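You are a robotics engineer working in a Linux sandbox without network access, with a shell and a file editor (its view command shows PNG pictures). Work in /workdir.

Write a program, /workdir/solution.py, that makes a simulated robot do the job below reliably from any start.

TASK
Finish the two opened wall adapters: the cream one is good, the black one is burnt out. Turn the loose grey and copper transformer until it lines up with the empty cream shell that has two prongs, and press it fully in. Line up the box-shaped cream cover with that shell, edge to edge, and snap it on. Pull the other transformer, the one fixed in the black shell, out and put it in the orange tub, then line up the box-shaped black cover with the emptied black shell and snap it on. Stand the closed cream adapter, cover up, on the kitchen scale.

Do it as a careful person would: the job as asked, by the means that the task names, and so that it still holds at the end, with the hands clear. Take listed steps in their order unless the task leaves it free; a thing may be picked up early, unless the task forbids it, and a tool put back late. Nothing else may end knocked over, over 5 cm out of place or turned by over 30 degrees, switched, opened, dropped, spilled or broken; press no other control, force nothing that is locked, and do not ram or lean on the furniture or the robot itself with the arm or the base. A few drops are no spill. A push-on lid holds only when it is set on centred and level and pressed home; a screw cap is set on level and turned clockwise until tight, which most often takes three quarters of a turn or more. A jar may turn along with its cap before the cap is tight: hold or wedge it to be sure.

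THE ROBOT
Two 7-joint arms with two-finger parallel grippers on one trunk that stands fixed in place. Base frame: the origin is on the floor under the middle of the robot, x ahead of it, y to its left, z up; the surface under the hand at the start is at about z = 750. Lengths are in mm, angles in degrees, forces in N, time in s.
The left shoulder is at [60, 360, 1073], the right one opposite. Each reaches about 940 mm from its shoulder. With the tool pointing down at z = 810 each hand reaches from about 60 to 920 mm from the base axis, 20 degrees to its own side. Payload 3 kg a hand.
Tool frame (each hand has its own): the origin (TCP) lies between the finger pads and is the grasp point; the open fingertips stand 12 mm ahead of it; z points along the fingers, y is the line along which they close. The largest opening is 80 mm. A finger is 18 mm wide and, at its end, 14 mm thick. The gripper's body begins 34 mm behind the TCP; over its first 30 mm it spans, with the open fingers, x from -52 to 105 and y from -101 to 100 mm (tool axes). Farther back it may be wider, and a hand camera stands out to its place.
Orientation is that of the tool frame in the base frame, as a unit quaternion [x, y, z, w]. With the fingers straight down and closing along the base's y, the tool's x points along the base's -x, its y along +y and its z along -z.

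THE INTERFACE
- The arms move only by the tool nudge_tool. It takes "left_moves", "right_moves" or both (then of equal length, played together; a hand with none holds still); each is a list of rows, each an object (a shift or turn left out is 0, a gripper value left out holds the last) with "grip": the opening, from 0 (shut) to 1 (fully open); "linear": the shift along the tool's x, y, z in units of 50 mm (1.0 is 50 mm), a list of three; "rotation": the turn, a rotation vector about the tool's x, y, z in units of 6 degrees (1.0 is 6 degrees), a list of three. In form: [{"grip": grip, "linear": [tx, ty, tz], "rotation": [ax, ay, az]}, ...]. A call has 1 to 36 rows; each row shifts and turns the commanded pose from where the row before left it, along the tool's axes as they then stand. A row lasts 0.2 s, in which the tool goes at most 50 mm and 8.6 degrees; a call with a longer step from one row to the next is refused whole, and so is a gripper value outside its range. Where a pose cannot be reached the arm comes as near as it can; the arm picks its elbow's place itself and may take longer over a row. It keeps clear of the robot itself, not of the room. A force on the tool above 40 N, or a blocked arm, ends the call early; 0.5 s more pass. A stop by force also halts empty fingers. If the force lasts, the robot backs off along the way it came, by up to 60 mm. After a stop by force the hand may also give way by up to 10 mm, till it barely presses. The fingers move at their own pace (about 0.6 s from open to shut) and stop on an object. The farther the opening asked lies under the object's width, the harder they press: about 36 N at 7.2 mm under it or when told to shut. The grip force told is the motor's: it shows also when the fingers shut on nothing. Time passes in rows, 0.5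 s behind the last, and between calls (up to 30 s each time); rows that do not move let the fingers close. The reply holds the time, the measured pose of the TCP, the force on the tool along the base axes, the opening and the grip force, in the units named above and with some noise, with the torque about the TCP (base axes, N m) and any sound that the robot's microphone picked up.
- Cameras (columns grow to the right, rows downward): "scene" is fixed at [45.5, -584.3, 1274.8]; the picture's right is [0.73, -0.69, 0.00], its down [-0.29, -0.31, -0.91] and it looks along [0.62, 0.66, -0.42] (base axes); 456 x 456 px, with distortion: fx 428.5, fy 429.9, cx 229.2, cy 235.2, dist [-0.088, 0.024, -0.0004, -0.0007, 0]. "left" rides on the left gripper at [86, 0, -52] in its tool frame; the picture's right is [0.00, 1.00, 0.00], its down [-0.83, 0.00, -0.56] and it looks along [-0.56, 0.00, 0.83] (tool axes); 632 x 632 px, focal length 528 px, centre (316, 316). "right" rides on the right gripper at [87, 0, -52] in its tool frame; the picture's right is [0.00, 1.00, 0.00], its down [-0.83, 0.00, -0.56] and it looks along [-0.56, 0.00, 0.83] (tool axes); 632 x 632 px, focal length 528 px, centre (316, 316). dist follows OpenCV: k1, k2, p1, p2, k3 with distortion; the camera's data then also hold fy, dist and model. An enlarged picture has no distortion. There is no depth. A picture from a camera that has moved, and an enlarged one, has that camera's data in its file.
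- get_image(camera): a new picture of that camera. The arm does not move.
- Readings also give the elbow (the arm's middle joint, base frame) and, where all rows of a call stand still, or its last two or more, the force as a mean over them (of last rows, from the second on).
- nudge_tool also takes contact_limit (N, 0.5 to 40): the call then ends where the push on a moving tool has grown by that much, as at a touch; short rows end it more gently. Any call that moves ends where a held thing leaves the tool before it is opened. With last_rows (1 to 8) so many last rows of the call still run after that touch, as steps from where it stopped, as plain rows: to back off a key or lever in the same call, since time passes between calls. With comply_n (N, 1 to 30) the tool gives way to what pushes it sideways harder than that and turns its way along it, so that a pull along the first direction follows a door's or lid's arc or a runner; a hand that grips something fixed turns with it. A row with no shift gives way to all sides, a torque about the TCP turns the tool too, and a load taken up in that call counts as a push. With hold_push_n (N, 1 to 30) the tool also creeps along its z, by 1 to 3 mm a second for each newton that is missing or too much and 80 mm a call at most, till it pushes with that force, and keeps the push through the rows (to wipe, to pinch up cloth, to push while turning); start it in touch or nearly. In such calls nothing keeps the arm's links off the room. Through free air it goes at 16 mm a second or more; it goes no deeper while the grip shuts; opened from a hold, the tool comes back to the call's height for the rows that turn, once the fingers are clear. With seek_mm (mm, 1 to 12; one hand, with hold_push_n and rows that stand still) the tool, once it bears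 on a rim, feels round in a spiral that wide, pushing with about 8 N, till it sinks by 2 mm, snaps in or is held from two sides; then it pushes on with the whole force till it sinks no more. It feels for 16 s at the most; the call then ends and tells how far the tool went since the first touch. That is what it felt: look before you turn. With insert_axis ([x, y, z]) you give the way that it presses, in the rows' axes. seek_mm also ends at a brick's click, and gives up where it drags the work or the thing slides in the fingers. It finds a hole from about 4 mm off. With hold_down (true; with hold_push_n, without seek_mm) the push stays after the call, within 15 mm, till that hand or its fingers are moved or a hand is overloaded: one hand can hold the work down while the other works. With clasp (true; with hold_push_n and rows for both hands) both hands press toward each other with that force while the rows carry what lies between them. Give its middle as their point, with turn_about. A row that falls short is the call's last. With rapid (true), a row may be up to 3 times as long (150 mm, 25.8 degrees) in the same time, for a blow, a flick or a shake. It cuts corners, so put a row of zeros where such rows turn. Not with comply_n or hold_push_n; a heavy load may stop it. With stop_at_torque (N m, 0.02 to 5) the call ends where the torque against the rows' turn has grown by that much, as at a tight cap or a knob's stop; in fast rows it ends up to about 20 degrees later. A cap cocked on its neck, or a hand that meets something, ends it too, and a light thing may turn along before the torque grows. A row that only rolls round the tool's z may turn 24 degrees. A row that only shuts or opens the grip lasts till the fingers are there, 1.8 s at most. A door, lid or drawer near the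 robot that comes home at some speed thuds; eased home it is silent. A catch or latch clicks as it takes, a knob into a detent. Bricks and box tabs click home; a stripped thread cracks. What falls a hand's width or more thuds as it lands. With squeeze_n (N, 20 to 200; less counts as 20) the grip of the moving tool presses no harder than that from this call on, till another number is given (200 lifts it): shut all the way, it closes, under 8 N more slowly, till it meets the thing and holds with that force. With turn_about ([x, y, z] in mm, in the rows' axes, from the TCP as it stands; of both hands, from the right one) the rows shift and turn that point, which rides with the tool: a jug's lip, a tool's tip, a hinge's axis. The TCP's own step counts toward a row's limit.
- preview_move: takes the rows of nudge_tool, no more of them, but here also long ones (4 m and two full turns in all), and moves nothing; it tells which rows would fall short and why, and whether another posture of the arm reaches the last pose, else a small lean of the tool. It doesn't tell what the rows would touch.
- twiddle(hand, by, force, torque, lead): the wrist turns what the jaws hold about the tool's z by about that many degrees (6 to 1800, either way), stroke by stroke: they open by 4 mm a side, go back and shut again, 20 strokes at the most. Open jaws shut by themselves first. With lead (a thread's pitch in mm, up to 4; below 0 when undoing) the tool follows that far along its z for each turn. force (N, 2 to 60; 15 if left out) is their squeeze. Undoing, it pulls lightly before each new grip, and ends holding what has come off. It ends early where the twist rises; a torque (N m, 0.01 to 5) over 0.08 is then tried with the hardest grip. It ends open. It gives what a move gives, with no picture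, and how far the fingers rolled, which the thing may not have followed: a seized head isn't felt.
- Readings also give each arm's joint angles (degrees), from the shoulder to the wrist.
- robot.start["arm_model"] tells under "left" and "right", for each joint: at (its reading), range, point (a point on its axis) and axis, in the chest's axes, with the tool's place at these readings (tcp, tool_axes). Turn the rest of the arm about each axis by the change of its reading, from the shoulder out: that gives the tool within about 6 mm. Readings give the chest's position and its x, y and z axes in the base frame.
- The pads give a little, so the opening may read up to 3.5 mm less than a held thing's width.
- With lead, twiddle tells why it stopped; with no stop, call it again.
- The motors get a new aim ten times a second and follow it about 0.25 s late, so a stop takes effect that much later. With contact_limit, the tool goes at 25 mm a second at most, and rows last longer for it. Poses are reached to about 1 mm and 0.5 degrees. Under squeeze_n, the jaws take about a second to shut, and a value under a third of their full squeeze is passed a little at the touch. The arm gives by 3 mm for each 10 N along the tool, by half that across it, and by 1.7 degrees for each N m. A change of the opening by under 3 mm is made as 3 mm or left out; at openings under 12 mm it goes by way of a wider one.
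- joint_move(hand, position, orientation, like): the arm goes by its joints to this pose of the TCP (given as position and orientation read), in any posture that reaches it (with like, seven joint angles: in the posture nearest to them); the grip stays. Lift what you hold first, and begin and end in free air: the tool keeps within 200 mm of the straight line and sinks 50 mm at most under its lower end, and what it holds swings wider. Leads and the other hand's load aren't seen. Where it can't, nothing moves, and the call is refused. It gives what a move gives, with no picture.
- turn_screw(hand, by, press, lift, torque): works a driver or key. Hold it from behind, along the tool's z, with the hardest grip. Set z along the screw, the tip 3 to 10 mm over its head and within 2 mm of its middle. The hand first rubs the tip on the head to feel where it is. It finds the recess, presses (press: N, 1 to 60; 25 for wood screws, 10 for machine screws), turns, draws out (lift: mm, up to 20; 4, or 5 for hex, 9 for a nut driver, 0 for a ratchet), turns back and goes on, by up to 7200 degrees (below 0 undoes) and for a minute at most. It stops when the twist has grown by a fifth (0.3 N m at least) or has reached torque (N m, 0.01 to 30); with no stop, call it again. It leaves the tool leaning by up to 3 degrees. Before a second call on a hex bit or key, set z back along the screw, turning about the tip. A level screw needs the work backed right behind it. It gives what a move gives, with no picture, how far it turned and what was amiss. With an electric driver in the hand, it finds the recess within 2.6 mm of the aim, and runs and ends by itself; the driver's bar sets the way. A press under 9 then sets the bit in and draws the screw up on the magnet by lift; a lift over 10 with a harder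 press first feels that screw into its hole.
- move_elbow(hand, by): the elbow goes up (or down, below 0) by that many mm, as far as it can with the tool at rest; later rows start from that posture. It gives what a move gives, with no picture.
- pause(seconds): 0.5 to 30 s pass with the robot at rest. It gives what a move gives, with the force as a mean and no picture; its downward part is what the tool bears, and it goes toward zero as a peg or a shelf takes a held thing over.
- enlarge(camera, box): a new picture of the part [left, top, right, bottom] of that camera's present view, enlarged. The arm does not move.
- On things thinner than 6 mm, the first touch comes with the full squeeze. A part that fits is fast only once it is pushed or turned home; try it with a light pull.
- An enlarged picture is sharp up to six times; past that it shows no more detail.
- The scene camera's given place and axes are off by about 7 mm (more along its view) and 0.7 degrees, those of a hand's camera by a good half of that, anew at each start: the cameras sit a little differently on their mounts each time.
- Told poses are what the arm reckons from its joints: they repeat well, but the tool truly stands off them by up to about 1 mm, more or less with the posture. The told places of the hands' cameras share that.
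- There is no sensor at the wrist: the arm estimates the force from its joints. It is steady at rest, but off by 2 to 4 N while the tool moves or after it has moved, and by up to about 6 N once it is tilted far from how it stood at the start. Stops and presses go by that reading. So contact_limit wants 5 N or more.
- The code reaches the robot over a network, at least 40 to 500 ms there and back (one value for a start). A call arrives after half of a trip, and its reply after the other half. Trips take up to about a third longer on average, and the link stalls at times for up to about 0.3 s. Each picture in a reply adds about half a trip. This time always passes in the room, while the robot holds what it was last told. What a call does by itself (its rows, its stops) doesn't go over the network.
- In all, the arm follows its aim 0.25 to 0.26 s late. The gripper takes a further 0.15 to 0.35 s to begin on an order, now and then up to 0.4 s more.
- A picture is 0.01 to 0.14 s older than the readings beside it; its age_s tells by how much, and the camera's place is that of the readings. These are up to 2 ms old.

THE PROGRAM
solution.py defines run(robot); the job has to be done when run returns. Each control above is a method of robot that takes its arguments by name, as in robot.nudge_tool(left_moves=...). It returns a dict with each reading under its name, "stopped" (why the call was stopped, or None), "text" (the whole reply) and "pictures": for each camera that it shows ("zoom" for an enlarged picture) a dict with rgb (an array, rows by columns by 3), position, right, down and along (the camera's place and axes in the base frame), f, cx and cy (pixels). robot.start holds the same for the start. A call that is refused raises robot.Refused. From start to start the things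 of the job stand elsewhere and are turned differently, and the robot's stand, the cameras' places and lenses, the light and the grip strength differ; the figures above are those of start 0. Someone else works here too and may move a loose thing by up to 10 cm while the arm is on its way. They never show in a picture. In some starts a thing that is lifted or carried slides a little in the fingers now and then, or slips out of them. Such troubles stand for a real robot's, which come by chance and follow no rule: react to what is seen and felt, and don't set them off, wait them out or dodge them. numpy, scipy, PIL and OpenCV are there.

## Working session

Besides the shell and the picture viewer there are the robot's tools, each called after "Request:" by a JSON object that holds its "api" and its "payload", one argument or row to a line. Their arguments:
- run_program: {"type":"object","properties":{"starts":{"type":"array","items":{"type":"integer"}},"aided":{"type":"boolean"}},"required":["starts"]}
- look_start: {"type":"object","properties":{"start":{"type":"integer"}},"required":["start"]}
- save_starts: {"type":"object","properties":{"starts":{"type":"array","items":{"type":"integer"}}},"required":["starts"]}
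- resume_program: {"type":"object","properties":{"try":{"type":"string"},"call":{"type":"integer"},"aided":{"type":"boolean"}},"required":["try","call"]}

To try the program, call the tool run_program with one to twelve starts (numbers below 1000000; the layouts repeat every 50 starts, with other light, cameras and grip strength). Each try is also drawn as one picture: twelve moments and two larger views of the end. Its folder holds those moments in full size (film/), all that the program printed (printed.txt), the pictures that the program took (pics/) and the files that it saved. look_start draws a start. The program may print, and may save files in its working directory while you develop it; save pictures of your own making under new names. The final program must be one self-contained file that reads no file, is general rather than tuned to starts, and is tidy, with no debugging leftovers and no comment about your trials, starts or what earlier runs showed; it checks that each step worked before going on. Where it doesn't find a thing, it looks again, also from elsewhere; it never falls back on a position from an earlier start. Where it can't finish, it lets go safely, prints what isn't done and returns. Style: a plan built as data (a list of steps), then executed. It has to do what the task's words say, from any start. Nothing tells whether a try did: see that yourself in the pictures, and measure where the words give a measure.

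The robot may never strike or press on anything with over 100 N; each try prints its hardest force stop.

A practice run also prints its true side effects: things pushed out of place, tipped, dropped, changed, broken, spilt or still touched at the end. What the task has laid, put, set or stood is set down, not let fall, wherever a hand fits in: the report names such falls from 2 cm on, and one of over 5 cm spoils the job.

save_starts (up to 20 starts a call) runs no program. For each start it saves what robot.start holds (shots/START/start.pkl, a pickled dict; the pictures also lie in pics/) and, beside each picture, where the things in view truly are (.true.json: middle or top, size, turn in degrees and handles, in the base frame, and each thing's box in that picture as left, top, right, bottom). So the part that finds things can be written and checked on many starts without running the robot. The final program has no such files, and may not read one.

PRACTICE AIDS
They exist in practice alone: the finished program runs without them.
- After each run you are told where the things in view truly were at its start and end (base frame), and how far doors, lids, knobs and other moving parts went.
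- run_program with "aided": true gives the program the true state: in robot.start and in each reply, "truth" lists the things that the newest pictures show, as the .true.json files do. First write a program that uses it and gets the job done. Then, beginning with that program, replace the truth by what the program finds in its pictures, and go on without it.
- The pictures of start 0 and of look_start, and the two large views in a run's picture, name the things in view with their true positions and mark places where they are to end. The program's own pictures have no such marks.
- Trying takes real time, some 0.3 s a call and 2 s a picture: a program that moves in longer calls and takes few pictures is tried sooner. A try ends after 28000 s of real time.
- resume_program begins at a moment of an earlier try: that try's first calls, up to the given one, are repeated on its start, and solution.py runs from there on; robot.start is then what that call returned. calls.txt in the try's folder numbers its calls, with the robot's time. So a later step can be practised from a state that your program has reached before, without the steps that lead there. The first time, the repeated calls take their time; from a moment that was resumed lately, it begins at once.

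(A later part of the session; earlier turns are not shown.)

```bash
        return cv2.distanceTransform(free.astype(np.uint8), cv2.DIST_L2, 5) * CELL

    def open_spots(self, thing):
        """Points of the work area where a thing has room at any turn: (cost, point), the best first."""
        points = np.array([(x, y, TABLE) for x in MAP_X[::15] for y in MAP_Y[::15]
                           if cv2.pointPolygonTest(self.work_area, (x, y), True) > -20])
        spare = under(self.room(thing), points) - np.linalg.norm(thing.shape.corners[:, :2], axis=1).max()
        costs = np.maximum(0, 50 - spare) / 25 + np.linalg.norm(points[:, :2] - thing.pose[:2, 3], axis=1) / 200
        return [(costs[i], points[i]) for i in costs.argsort() if spare[i] > 8]


E
cat > src/f_worker.py <<'E'
# ------------------------------------------------------------------------------------- handling

HOVER = 65.0   # the hand looks at a thing from this far behind its grasp
SURVEY = [(430, 400, 30), (430, 140, 30), (600, 130, 15), (590, 390, 15)]   # camera x, y and tilt


class Worker:
    """Looks for things, picks them up, sets them down and presses them."""

    def __init__(self, robot):
        self.arms = Arms(robot)
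        self.bench = Bench()
        self.survey_views = []
        self.homes = {}

    # Moving about

    def travel(self, hand, goal):
        """Move to a pose over the top of everything, after the other hand has made way."""
        other = self.arms.other(hand)
        if not other.load and goal is not hand.rest:
            self.rest(other)
        points = gripper_frame(80)
        floor = TABLE + CLUTTER_HEIGHT * np.maximum(self.bench.clutter, not hand.load)
        if hand.load:
            outline = box_frame(list(zip(hand.load.shape.low, hand.load.shape.high)))
            points = np.vstack([gripper_frame(round(hand.opening)), transform(invert(hand.hold), outline)])
        heights = widened(np.maximum(self.bench.heights(hand.load), floor).astype(np.float32), 12) + 18
        path = hand.path(goal, 15)
        lifts = np.array([depth_in(heights, transform(pose, points)) for pose in path])
        level = max(pose[2, 3] + lift for pose, lift in zip(path, lifts)) if lifts.max() > 0 else TABLE
        if level > hand.pose[2, 3] + 2:
            hand.move(shift(z=level - hand.pose[2, 3]) @ hand.pose)
        drop = max(0.0, level - goal[2, 3])
        hand.move(shift(z=drop) @ goal)
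        if drop > 2 and hand.move(goal, touch=10):
            hand.move(shift(z=drop) @ goal)
            raise Trouble("the hand met something on its way down")

    def rest(self, hand):
        if not within(hand.pose, hand.rest, 30, 10):
            self.travel(hand, hand.rest)

    def view_from(self, hand, pose):
        if not hand.load and hand.opening < 79:
            hand.set_opening(80)
        self.travel(hand, pose)
        return hand.look()

    # Finding things

    def survey(self):
        """Pictures of the whole bench, one after another."""
        for hand in self.arms.hands:
            for x, y, tilt in SURVEY:
                camera = shift(x, -hand.side * y, TABLE + 450)
                yield hand, self.view_from(hand, camera @ pointing_down(0, tilt) @ shift(*-hand.lens[:3, 3]))

    def overlooks(self, thing):
        """Pictures from well above a thing's last place, one after another and from different sides."""
        hands = [hand for hand in self.arms.hands if hand.load] or self.arms.hands
        point = [*thing.pose[:2, 3], TABLE + 20]
        options = [(hand.strain(pose) + ((tilt - 30) / 25) ** 2 + abs(roll - hand.roll(hand.pose)) / 300, hand, pose)
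                   for hand in hands for roll in range(-60, 181, 30) for tilt in (30, 15, 0)
                   for pose in [hand.facing(point, 360, roll, tilt)]]
        for _ in range(2):
            cost, hand, pose = min(options, key=lambda option: option[0], default=(np.inf, None, None))
            if cost == np.inf:
                return
            yield hand, self.view_from(hand, pose)
            options = [option for option in options if apart(option[2], pose)[1] > 80]

    def recognise(self, view, thing):
        """Find a standing thing in a picture, first near its last pose; tells whether it is there."""
        others = self.bench.others(thing)
        match = examine_both_ways(view, thing.shape, thing.pose, others, doubt=0.03)
        if match.visible < 0.25:
            match.score = 0.0
        if match.score < thing.enough + 0.15:
            for found in search([view], thing.shape, shift(z=TABLE), others)[:1]:
                if found.score > match.score and not within(found.pose, match.pose, 3, 3):
                    match = examine(view, thing.shape, found.pose, others)
        if match.score < thing.enough:
            return False
        thing.pose, thing.astray = match.pose, False
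        return True

    def find(self, thing):
        """Look for a thing from above its last place and then all over; gives the picture that shows it."""
        loaded = any(hand.load for hand in self.arms.hands)
        if thing.astray:
            thing.pose = shift(*thing.pose[:2, 3], TABLE) @ turn(z=heading(thing.pose))
        for _, view in itertools.chain(self.overlooks(thing), () if loaded else self.survey()):
            if self.recognise(view, thing):
                return view
        thing.astray = True
        raise Trouble(f"the {thing.name} is not to be seen")

    def check_load(self, hand, view):
        """Measure how the held thing sits in the fingers."""
        thing = hand.load
        others = self.bench.others(thing)
        match = Match(thing.pose)
        for slid in [np.eye(4), *[twist((0, y, z, a, 0, 0)) for y in (0, -10, 10) for z in (0, -10) for a in (0, -20, 20)]]:
            pose = hand.pose @ invert(hand.hold) @ shift(z=thing.grip.height) @ slid @ shift(z=-thing.grip.height)
            found = examine(view, thing.shape, pose, others, coarse=SLIDING, fine=HELD, ranges=(6.0, 6.0, 10.0))
            match = max(match, found, key=lambda m: m.score)
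            if match.score > thing.enough + 0.1:
                break
        if match.score < thing.enough - 0.1:
            raise Trouble(f"the {thing.name} does not sit properly in the fingers")
        thing.pose, hand.hold = match.pose, invert(match.pose) @ hand.pose

    # Choosing grasps and places

    def judge(self, thing):
        """A function that gives the cost of putting a hand's gripper at a pose by this thing."""
        heights = widened(self.bench.heights(thing), 4)

        def cost(hand, tool, opening=thing.grip.opening):
            back = tool @ shift(z=-HOVER)
            strain = max(hand.strain(tool), hand.strain(back))
            if strain == np.inf:
                return strain
            points = transform(tool, gripper_frame(opening))
            if max(depth_in(heights, points - step * tool[:3, 2]) for step in (0, 25)) > -2:
                return np.inf
            return strain + 3 * under(self.bench.clutter, points[points[:, 2] < TABLE + CLUTTER_HEIGHT]).any()

        return cost

    def grasps(self, thing):
        """The ways to take a thing: (hand, the tool's pose in the thing's frame, cost)."""
        return [(hand, shift(z=thing.grip.height) @ pointing_down(yaw, tilt), (tilt / 20) ** 2)
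                for hand in self.arms.hands for yaw in (90, -90) for tilt in (0, -15, 15, -30, 30)]

    def grasp_costs(self, thing, places):
        """For each (cost, pose) of a thing and each grasp, the cost of holding it there that way."""
        cost, grasps = self.judge(thing), self.grasps(thing)
        return np.array([[extra + own + cost(hand, pose @ hold) for hand, hold, own in grasps]
                         for extra, pose in places]).reshape(len(places), len(grasps))

    def open_places(self, thing, count=30):
        return [(cost, shift(*point) @ turn(z=yaw)) for cost, point in self.bench.open_spots(thing)[:count]
                for yaw in range(0, 360, 30)]

    def stopovers(self, thing, goal):
        """Places on the table from which a new grasp gets a thing to its goal."""
        onward = self.grasp_costs(thing, goal.poses()).min(0, initial=np.inf)
        places = self.open_places(thing)
        costs = (self.grasp_costs(thing, places) + onward).min(1, initial=np.inf)
        return Goal([(cost, pose) for cost, (_, pose) in zip(costs, places) if cost < np.inf])

    def best_place(self, hand, goal):
        cost = self.judge(hand.load)
        total, place = min([(extra + cost(hand, place @ hand.hold), place) for extra, place in goal.poses()],
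                           key=lambda option: option[0], default=(np.inf, None))
        return place if total < np.inf else None

    # Picking up and setting down

    def close_on(self, hand, thing, hold, opening, width):
        """Look at a thing, go in and shut the fingers on it; False if it lies elsewhere than thought."""
        expected = thing.pose
        self.travel(hand, expected @ hold @ shift(z=-HOVER))
        hand.set_opening(opening)
        if not self.recognise(hand.look(), thing):
            self.find(thing)
        if not within(thing.pose, expected, 10, 8) or not within(hand.pose, expected @ hold, HOVER + 10, 5):
            return False
        tool = thing.pose @ hold
        hand.move(tool @ shift(z=-35))
        blocked = hand.move(tool, touch=8)
        if not blocked:
            hand.set_opening(0)
        if blocked or abs(hand.opening - width) > 4.5:
            self.withdraw(hand, opening)
            raise Trouble(f"the fingers did not get hold of the {thing.name}")
        hand.load, hand.hold = thing, invert(thing.pose) @ hand.pose
        return True

    def withdraw(self, hand, opening):
        """Open the fingers and back away along them."""
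        hand.load = None
        hand.set_opening(opening)
        hand.move(hand.pose @ shift(z=-HOVER), pace=20)

    def take(self, thing, goal):
        """Grip a thing in the way that best suits its goal; gives the hand, or None to plan anew."""
        if thing.astray:
            self.find(thing)
        here = self.grasp_costs(thing, [(0, thing.pose)])[0]
        if here.min() == np.inf:
            self.drag_free(thing)
            return None
        total = here + self.grasp_costs(thing, goal.poses()).min(0, initial=np.inf)
        if total.min() == np.inf:
            total = here + self.grasp_costs(thing, self.stopovers(thing, goal).places).min(0, initial=np.inf)
        if total.min() == np.inf:
            raise Trouble(f"no way was found to get the {thing.name} to its place")
        hand, hold, _ = self.grasps(thing)[total.argmin()]
        return hand if self.close_on(hand, thing, hold, thing.grip.opening, thing.grip.width) else None

    def line_up(self, hand, goal):
        """Bring the held thing just over the best place of a goal, by sight; gives that place or None."""
        sighted = not (goal.base and goal.base.grip)
        for _ in range(7):
            place = self.best_place(hand, goal)
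            if place is None:
                return None
            tool = place @ hand.hold
            self.travel(hand, shift(z=38) @ tool if sighted else shift(z=60) @ tool @ shift(x=-30))
            view = hand.look()
            self.check_load(hand, view)
            if sighted:
                if within(place @ hand.hold, tool, 4, 4):
                    return place
            else:
                expected = goal.base.pose
                if not self.recognise(view, goal.base):
                    self.find(goal.base)
                sighted = within(goal.base.pose, expected, 10, 8) and within(view.tool, hand.pose, 5, 5)
        raise Trouble(f"the {hand.load.name} could not be lined up")

    def put(self, hand, goal):
        """Set the held thing down at a goal and look at it there; False if this grasp cannot."""
        thing, place = hand.load, self.line_up(hand, goal)
        if place is None:
            return False
        tool = place @ hand.hold
        hand.move(shift(z=hand.pose[2, 3] - tool[2, 3]) @ tool)
        touched = hand.move(shift(z=7) @ tool, touch=8) or hand.move(shift(z=-10) @ tool, pace=2, touch=6)
        if not touched or abs(thing.pose[2, 3] - place[2, 3]) > 4:
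            hand.move(shift(z=40) @ hand.pose)
            raise Trouble(f"the {thing.name} did not come to rest at the right height")
        self.withdraw(hand, thing.grip.opening)
        thing.pose = place
        if not self.recognise(hand.look(), thing):
            self.find(thing)
        return True

    def carry(self, thing, goal):
        """Get a thing to a goal, by way of the table where one grasp does not do."""
        for _ in range(6):
            hand = next((hand for hand in self.arms.hands if hand.load is thing), None) or self.take(thing, goal)
            if hand is None:
                continue
            if self.put(hand, goal):
                return
            if not self.put(hand, self.stopovers(thing, goal)):
                break
        raise Trouble(f"the {thing.name} could not be brought to its place")

    def free_hands(self):
        """Set down whatever is held."""
        for hand in self.arms.hands:
            if hand.load and not self.put(hand, Goal(self.open_places(hand.load))):
                raise Trouble(f"there is no room to set the {hand.load.name} down")

    # Working with shut fingers

    def touch_top(self, thing):
        """Rest the shut fingertips on the middle of a thing; gives the hand and its force reading before."""
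        cost = self.judge(thing)
        top = thing.pose @ shift(z=thing.shape.high[2] + 12.5)
        options = [(cost(hand, tool, 0) + apart(hand.pose, tool)[1] / 90 + apart(hand.pose, tool)[0] / 200, hand, tool)
                   for hand in self.arms.hands for yaw in range(0, 360, 90) for tool in [top @ pointing_down(yaw)]]
        total, hand, tool = min(options, key=lambda option: option[0])
        if total == np.inf:
            raise Trouble(f"the top of the {thing.name} is out of reach")
        self.travel(hand, shift(z=25) @ tool)
        hand.set_opening(0)
        hand.move(shift(z=8) @ tool)
        unloaded = hand.force[2]
        if not hand.move(shift(z=-8) @ tool, pace=2, touch=6) or abs(hand.pose[2, 3] - tool[2, 3]) > 4:
            hand.move(shift(z=HOVER) @ tool)
            thing.astray = True
            raise Trouble(f"the top of the {thing.name} was not felt where it should be")
        return hand, unloaded

    def press(self, thing, snapped):
        """Press on a thing, harder and harder, until it has snapped home or takes a firm push."""
        hand, unloaded = self.touch_top(thing)
        for _ in range(14):
            push = hand.force[2] - unloaded
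            if push > (20 if snapped() else 31):
                break
            hand.move(shift(z=-2.5 if push < 15 else -1.3) @ hand.pose)
        hand.move(shift(z=HOVER) @ hand.pose)
        return hand

    def drag_free(self, thing):
        """Slide a thing that the fingers cannot get round into the open, by its top."""
        room = self.bench.room(thing)
        outline = transform(thing.pose, box_frame(list(zip(thing.shape.low, thing.shape.high))))
        ways = [length * np.array([np.cos(a), np.sin(a), 0]) for length in (50, 90) for a in np.arange(16) * np.pi / 8]
        ways = [way for way in ways if all(under(room, outline + f * way).min() > 2 for f in (0.3, 0.6, 1))]
        places = [(np.linalg.norm(way) / 50 - cv2.pointPolygonTest(self.bench.work_area, thing.pose[:2, 3] + way[:2], True) / 50,
                   shift(*0.8 * way) @ thing.pose) for way in ways]
        costs = self.grasp_costs(thing, places).min(1, initial=np.inf)
        if costs.min(initial=np.inf) == np.inf:
            raise Trouble(f"the fingers cannot get round the {thing.name}")
        way = ways[costs.argmin()]
        hand, _ = self.touch_top(thing)
        hand.move(shift(*way) @ hand.pose, pace=6)
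        hand.move(shift(z=HOVER) @ hand.pose)
        thing.pose = shift(*way) @ thing.pose
        self.find(thing)


E
cat > src/g_job.py <<'E'
# ------------------------------------------------------------------------------------------ job

def identify(views, names, others):
    """Share the best matches out among the named things, so that no two claim the same object."""
    matches = sorted([(match, row) for row, thing in enumerate(map(new_thing, names))
                      for match in search(views, thing.shape, shift(z=TABLE), others) if match.score >= thing.enough],
                     key=lambda pair: -pair[0].score)
    sites, claims = [], {}
    for match, row in matches:
        column = next((i for i, site in enumerate(sites) if within(site, match.pose, 40, 181)), len(sites))
        sites[column:column + 1] = sites[column:column + 1] or [match.pose]
        claims.setdefault((row, column), match)
    scores = np.zeros((len(names), len(sites)))
    for key, match in claims.items():
        scores[key] = match.score
    return {names[row]: claims[row, column].pose
            for row, column in zip(*linear_sum_assignment(scores, maximize=True)) if (row, column) in claims}


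def find_things(worker, groups):
    """Find each group of things in turn in pictures of the whole bench."""
    bench = worker.bench
    bench.things.clear()
    worker.survey_views += list(worker.survey())
    views = [view for _, view in worker.survey_views]
    for names in groups:
        found = identify(views, names, bench.others())
        for name in names:
            if name not in found:
                raise Trouble(f"the {name} is not to be seen")
            bench.add(name, found[name])
    for view in views:
        bench.note_clutter(view)
    loose = [thing.pose[:2, 3] for thing in bench.things.values() if thing.grip]
    bench.work_area = cv2.convexHull(np.array(loose, np.float32))


def check_camera(worker, hand, thing):
    """Learn how a hand's camera sits on its mount, from all round one thing."""
    hand, thing = getattr(worker.arms, hand), worker.bench.things[thing]
    hand.mount = np.eye(4)
    worker.find(thing)
    point = thing.pose[:3, 3] + [0, 0, 25]
    poses = [hand.facing(point, *stand) for stand in ((170, -70, 0), (300, -10, 25), (230, 50, -10), (160, 110, 10), (200, 170, 34))]
    views = [worker.view_from(hand, pose) for pose in poses if hand.strain(pose) < np.inf]
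    mount, pose, misfit = calibrated(views, thing.shape, thing.pose, worker.bench.others(thing))
    if misfit > 1.0 or not within(mount, np.eye(4), 18, 3):
        raise Trouble(f"the pictures of the {thing.name} do not agree")
    hand.mount, thing.pose = mount, pose


def snap_on(worker, part, base, seat, whole):
    """Set a part on its seat, check that it lies true, and press it until it snaps."""
    bench, arms = worker.bench, worker.arms
    if whole not in bench.things:
        part, base = bench.things[part], bench.things[base]
        arms.sounds = ""
        worker.carry(part, Goal([(0, seat)], base))
        if not within(part.pose, base.pose @ seat, 4, 4):
            raise Trouble(f"the {part.name} does not lie true on the {base.name}")
        worker.press(part, lambda: "snap" in arms.sounds)
        if "snap" not in arms.sounds:
            raise Trouble(f"the {part.name} did not snap home")
        bench.add(whole, base.pose, instead_of=(part, base))
    worker.find(bench.things[whole])


HOLDING = shift(0, -14, 17) @ pointing_down(90, -28)   # the two tools, in the open adapter's frame
PULLING = shift(0, 10, 39) @ pointing_down(90, 55)


def pulling_places(worker, adapter):
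    """Where the adapter may stand for one hand to hold its shell while the other pulls."""
    cost = worker.judge(adapter)
    spots = [(0, adapter.pose[:3, 3])] + [(2 + extra, point) for extra, point in worker.bench.open_spots(adapter)]
    places = [(extra + abs(yaw + 55) / 30, shift(*point) @ turn(z=yaw)) for extra, point in spots for yaw in range(-55, 0, 15)]
    places = [(extra + pulling_cost(worker, cost, pose), pose) for extra, pose in places]
    return [place for place in places if place[0] < np.inf]


def pulling_cost(worker, cost, pose):
    return cost(worker.arms.right, pose @ HOLDING, 80) + cost(worker.arms.left, pose @ PULLING, 64)


def pull_out(worker, whole, part, base):
    """Hold the shell down with one hand and pull the transformer out with the other."""
    bench, arms = worker.bench, worker.arms
    holder, puller = arms.hands
    if whole in bench.things:
        adapter = bench.things[whole]
        worker.find(adapter)
        worker.homes.setdefault("black adapter", adapter.pose)
        if not (-60 < heading(adapter.pose) < 0 and pulling_cost(worker, worker.judge(adapter), adapter.pose) < 6):
            worker.carry(adapter, Goal(pulling_places(worker, adapter)))
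        arms.sounds = ""
        try:
            if not (worker.close_on(holder, adapter, HOLDING, 80, 62) and worker.close_on(puller, adapter, PULLING, 64, 45)):
                raise Trouble(f"the {whole} has moved")
            unloaded, pull = holder.force[2], puller.force[2]
            holder.move(shift(z=-4) @ holder.pose)
            for _ in range(18):
                if "pop" in arms.sounds or pull - puller.force[2] > 32:
                    break
                if holder.force[2] - unloaded < 29:
                    holder.move(shift(z=-1) @ holder.pose)
                puller.move(shift(z=1.2) @ puller.pose)
            if "pop" not in arms.sounds:
                raise Trouble(f"the {part} did not come loose")
            bench.add(base, holder.pose @ invert(holder.hold), instead_of=[adapter])
            puller.hold = invert(TRANSFORMER_SEAT) @ puller.hold
            puller.load = bench.add(part, puller.pose @ invert(puller.hold))
        finally:
            for hand, opening in ((puller, 64), (holder, 80)):
                if hand.load is adapter:
                    worker.withdraw(hand, opening)
        puller.move(shift(z=40) @ puller.pose)
    worker.free_hands()
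    worker.find(bench.things[base])


def put_in_tub(worker, thing, tub):
    """Set a thing on a free part of the tub's floor."""
    bench = worker.bench
    thing, tub = bench.things[thing], bench.things[tub]
    bench.note_clutter(worker.find(tub))
    outline = np.array(list(itertools.product(range(-28, 29, 4), range(-30, 41, 4), [0])), float)
    places = [shift(x, y, TUB_FLOOR) @ turn(z=yaw) for x in (-30, -15, 0, 15, 30) for y in (-45, -22, 0, 22, 45) for yaw in range(0, 360, 90)]
    costs = [60 * under(bench.clutter, transform(tub.pose @ place, outline)).mean() + np.linalg.norm(place[:2, 3]) / 40 for place in places]
    worker.carry(thing, Goal(list(zip(costs, places)), tub))
    worker.find(tub)
    if (np.abs((invert(tub.pose) @ thing.pose)[:2, 3]) > (60, 75)).any():
        raise Trouble(f"the {thing.name} is not in the {tub.name}")


def put_back(worker, thing):
    """Return a thing to where it stood before it was worked on."""
    thing, home = worker.bench.things[thing], worker.homes[thing]
    if not within(thing.pose, home, 20, 12):
        worker.carry(thing, Goal([(0, home)]))
    if not within(thing.pose, home, 20, 12):
        raise Trouble(f"the {thing.name} is not back in its place")


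def weigh(worker, thing, scale):
    """Stand a thing on the middle of the scale's pan."""
    thing, scale = worker.bench.things[thing], worker.bench.things[scale]
    worker.find(scale)
    worker.carry(thing, Goal([(0, SCALE_PAN @ turn(z=yaw)) for yaw in range(0, 360, 15)], scale))
    worker.find(scale)
    if not within(thing.pose, scale.pose @ SCALE_PAN, 20, 181):
        raise Trouble(f"the {thing.name} is not on the middle of the {scale.name}")


def clear_hands(worker):
    for hand in worker.arms.hands:
        worker.rest(hand)


@dataclass(frozen=True)
class Step:
    words: str
    action: object
    arguments: dict = field(default_factory=dict)


PLAN = [
    Step("find the things", find_things, dict(groups=[
        ["tub", "scale", "open black adapter", "loose transformer", "cream cover", "cream shell"], ["black cover"]])),
    Step("check the left camera", check_camera, dict(hand="left", thing="black cover")),
    Step("check the right camera", check_camera, dict(hand="right", thing="cream cover")),
    Step("press the loose transformer into the cream shell", snap_on,
         dict(part="loose transformer", base="cream shell", seat=TRANSFORMER_SEAT @ shift(y=-1.2), whole="open cream adapter")),
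    Step("snap the cream cover on", snap_on,
         dict(part="cream cover", base="open cream adapter", seat=COVER_SEAT, whole="cream adapter")),
    Step("pull the transformer out of the black shell", pull_out,
         dict(whole="open black adapter", part="burnt transformer", base="black shell")),
    Step("put that transformer in the orange tub", put_in_tub, dict(thing="burnt transformer", tub="tub")),
    Step("snap the black cover on", snap_on,
         dict(part="black cover", base="black shell", seat=COVER_SEAT, whole="black adapter")),
    Step("stand the black adapter as it stood", put_back, dict(thing="black adapter")),
    Step("stand the cream adapter on the scale", weigh, dict(thing="cream adapter", scale="scale")),
    Step("take the hands away", clear_hands),
]
ATTEMPTS = 4


def perform(worker, step):
    """Carry out one step, trying again after trouble; tells whether it is done."""
    for _ in range(ATTEMPTS):
        try:
            worker.free_hands()
            step.action(worker, **step.arguments)
            return True
        except Trouble as trouble:
            print(f"Trouble ({step.words}): {trouble}.")
    return False


def let_go(worker):
    """Lower anything still held until it rests, release it, and take the hands away."""
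    for hand in worker.arms.hands:
        try:
            if hand.load:
                hand.move(shift(z=TABLE - 10 - hand.load.pose[2, 3]) @ hand.pose, pace=4, touch=6)
                worker.withdraw(hand, hand.load.grip.opening)
            worker.rest(hand)
        except Trouble as trouble:
            print(f"Trouble (let go): {trouble}.")


def run(robot):
    worker = Worker(robot)
    for number, step in enumerate(PLAN):
        if not perform(worker, step):
            let_go(worker)
            print("Not done: " + "; ".join(step.words for step in PLAN[number:]) + ".")
            return
    print("All steps are done.")
E
cat > src/z_dev.py <<'E'


# ================================ development hooks (not in the final program)
import pickle as _pk, time as _tm, traceback as _tb, builtins as _bi
_log = None; _S = dict(n=0, pic=0, truth=None, W=None, t=0)
def L(*a):
    _bi.print('[%d]' % _S['n'], *a, file=_log, flush=True)
def _f(p):
    return '(%.1f %.1f %.1f y%.1f l%.1f)' % (*p[:3, 3], heading(p), min(lean(p), 180 - lean(p)))
def _truth_pose(thing):
    n = thing.name; o = []
    for x in _S['truth'] or []:
        if 'centre' not in x or 'yaw' not in x: continue
        P = shift(*x['centre']) @ turn(z=x['yaw'])
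        if 'transformer' in n and x['name'] == 'adapter transformer': o.append((P @ shift(3, -8, -19), x['tilt']))
        elif 'cover' in n and x['name'] == 'adapter cover': o.append((P @ shift(z=-15), x['tilt']))
        elif ('shell' in n or 'adapter' in n) and x['name'] == 'wall adapter': o.append((P @ shift(8, -6.5, -11), x['tilt']))
        elif n == 'tub' and x['name'] == 'copper tub': o.append((P @ shift(z=-32), x['tilt']))
        elif n == 'scale' and x['name'] == 'kitchen scale': o.append((P @ shift(z=-9), x['tilt']))
    if not o: return ''
    P, t = min(o, key=lambda q: apart(q[0], thing.pose)[0]); e = invert(P) @ thing.pose
    return 'ERR(%.1f %.1f %.1f y%.1f) tilt%s' % (*e[:3, 3], heading(e), t)
_call = Arms.call
def call(self, control, **kw):
    r = _call(self, control, **kw); _S['n'] += 1
    if control == 'get_image': _S['truth'] = r.get('truth')
    else:
        _S['t'] = r.get('time')
        ex = [l[:170] for l in r['text'].split('\n') if not l.startswith(('left_', 'right_', 'time', 'chest')) and 'joints allow' not in l and 'so far' not in l]
        h = self.left if 'left_moves' in kw else self.right; rows = kw.get(h.name + '_moves', [])
        L('   ', h.name[0], len(rows), kw.get('contact_limit', ''), _f(h.pose), 'F', h.force.round(1).tolist(), 'w', h.opening, 'j7', r[h.name + '_joint angles'][6], ex or '')
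    return r
Arms.call = call
_look = Hand.look
def look(self):
    v = _look(self); _S['pic'] += 1; v.number = _S['pic']
    _pk.dump(dict(rgb=v.rgb.astype(np.uint8), focal=v.focal, centre=v.centre, told=v.told, tool=v.tool, opening=v.opening, mount=self.mount, truth=_S['truth'], hand=self.name,
                  things={n: t.pose for n, t in _S['W'].bench.things.items()}, load=self.load and self.load.name), open('v%03d.pkl' % v.number, 'wb'))
    L('  look', self.name, 'v%03d' % v.number)
    return v
Hand.look = look
_examine = examine; _scores = []
def examine(*a, **k):
    m = _examine(*a, **k); _scores.append('%.2f/%.1f' % (m.score, m.visible)); return m
_rec = Worker.recognise
def recognise(self, view, thing, *a, **k):
    _scores.clear(); t = _tm.time(); before = thing.pose; ok = _rec(self, view, thing, *a, **k)
    L('  REC v%03d' % view.number, thing.name, ok, _f(thing.pose), 'moved %.1f %.1f' % apart(before, thing.pose), _truth_pose(thing), ' '.join(_scores[:12]), '%.1fs' % (_tm.time() - t)); return ok
Worker.recognise = recognise
_chk = Worker.check_load
def check_load(self, hand, view):
    _scores.clear(); before = hand.load.pose; thing = hand.load
    try: return _chk(self, hand, view)
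    finally:
        e = invert(before) @ thing.pose
        L('  LOAD v%03d' % view.number, thing.name, 'change', e[:3, 3].round(1), rotation_vector(e).round(1), _truth_pose(thing), ' '.join(_scores[:12]))
Worker.check_load = check_load
_cal = calibrated
def calibrated(*a):
    r = _cal(*a); L('  CAL', len(a[0]), r[0][:3, 3].round(1), rotation_vector(r[0]).round(2), _f(r[1]), 'misfit %.2f' % r[2]); return r
_ident = identify
def identify(*a):
    t = _tm.time(); r = _ident(*a); L('  IDENT', {n: _f(p) for n, p in r.items()}, '%.1fs' % (_tm.time() - t)); return r
def print(*a):
    L('PRINT', *a); _bi.print(*a)
_perform = perform
def perform(worker, step):
    _S['W'] = worker; L('STEP', step.words, 't', _S['t'], 'cpu %.0f' % _tm.process_time())
    _pk.dump(worker.bench.clutter, open('clutter.pkl', 'wb'))
    return _perform(worker, step)
_run = run
def run(robot):
    global _log
    _log = open('log.txt', 'w'); t = _tm.time()
    try: _run(robot)
    except Exception:
        L(_tb.format_exc()); raise
    _bi.print('calls', _S['n'], 'pics', _S['pic'], 'robot s', _S['t'], 'real s', round(_tm.time() - t))
E
cat > build.sh <<'E'
#!/bin/sh
cd /workdir
if [ "$1" = final ]; then cat src/[a-y]_*.py > solution.py; else cat src/[a-z]_*.py > solution.py; fi
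python -c "import solution" && wc -l solution.py
E
chmod +x build.sh; ./build.sh
```

```text
1395 solution.py
```

Request:
{"api": "run_program", "payload": {
  "starts": [0],
  "aided": true
}}

```text
start 0: the program ran to its end; ended at 485 s after 313 calls; force stops 0; side effects: black adapter was pushed out of place; picture: runs/016_start0/film.png
truly, at the start (base frame, mm): adapter transformer middle [555.0, -201.0, 769.0], turned 115.0 degrees; cream adapter shell top [477.0, -69.0, 753.0], turned -89.0 degrees; wall adapter middle [483.0, -61.0, 761.0], turned -89.0 degrees; adapter transformer middle [608.0, 23.0, 772.0], turned -90.0 degrees; copper tub middle [830.0, 260.0, 782.0], turned -88.0 degrees; wall adapter middle [607.0, 28.0, 761.0], turned -90.0 degrees; kitchen scale pan top [838.0, 50.0, 768.0], turned -90.0 degrees; adapter cover middle [620.0, -370.0, 765.0], turned -90.0 degrees; adapter cover middle [600.0, 170.0, 765.0], turned -90.0 degrees; bundled power cord middle [768.0, -153.0, 763.0], turned -90.0 degrees; gold cable connector middle [873.0, -372.0, 756.0], turned -167.0 degrees; kitchen scale tare button middle [734.0, -5.0, 769.0], slid to -0.0 (shut 0.0, open 2.0); antenna cable end middle [910.0, -355.0, 761.0]
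truly, at the end (base frame, mm): cream adapter shell top [477.0, -69.0, 753.0], turned -88.0 degrees; wall adapter middle [483.0, -61.0, 761.0], turned -88.0 degrees; adapter transformer middle [805.0, 266.0, 773.0], turned 2.0 degrees; copper tub middle [830.0, 260.0, 782.0], turned -88.0 degrees; wall adapter middle [595.0, 29.0, 761.0], turned -23.0 degrees; kitchen scale pan top [838.0, 50.0, 768.0], turned -90.0 degrees
truly, parts that move: kitchen scale tare button slides from 0 (shut) to 2 (open) mm: -0 at the start, -0 to -0 on the way, -0 at the end
Trouble (press the loose transformer into the cream shell): the loose transformer did not come to rest at the right height.
Trouble (pull the transformer out of the black shell): the left hand did not get where it was sent (out of reach).
Trouble (put that transformer in the orange tub): the burnt transformer is not to be seen.
Trouble (put that transformer in the orange tub): the burnt transformer is not to be seen.
Trouble (put that transformer in the orange tub): the burnt transformer is not to be seen.
Trouble (put that transformer in the orange tub): the burnt transformer is not to be seen.
Not done: put that transformer in the orange tub; snap the black cover on; stand the black adapter as it stood; stand the cream adapter on the scale; take the hands away.
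calls 313 pics 95 robot s 484.7 real s 540
```

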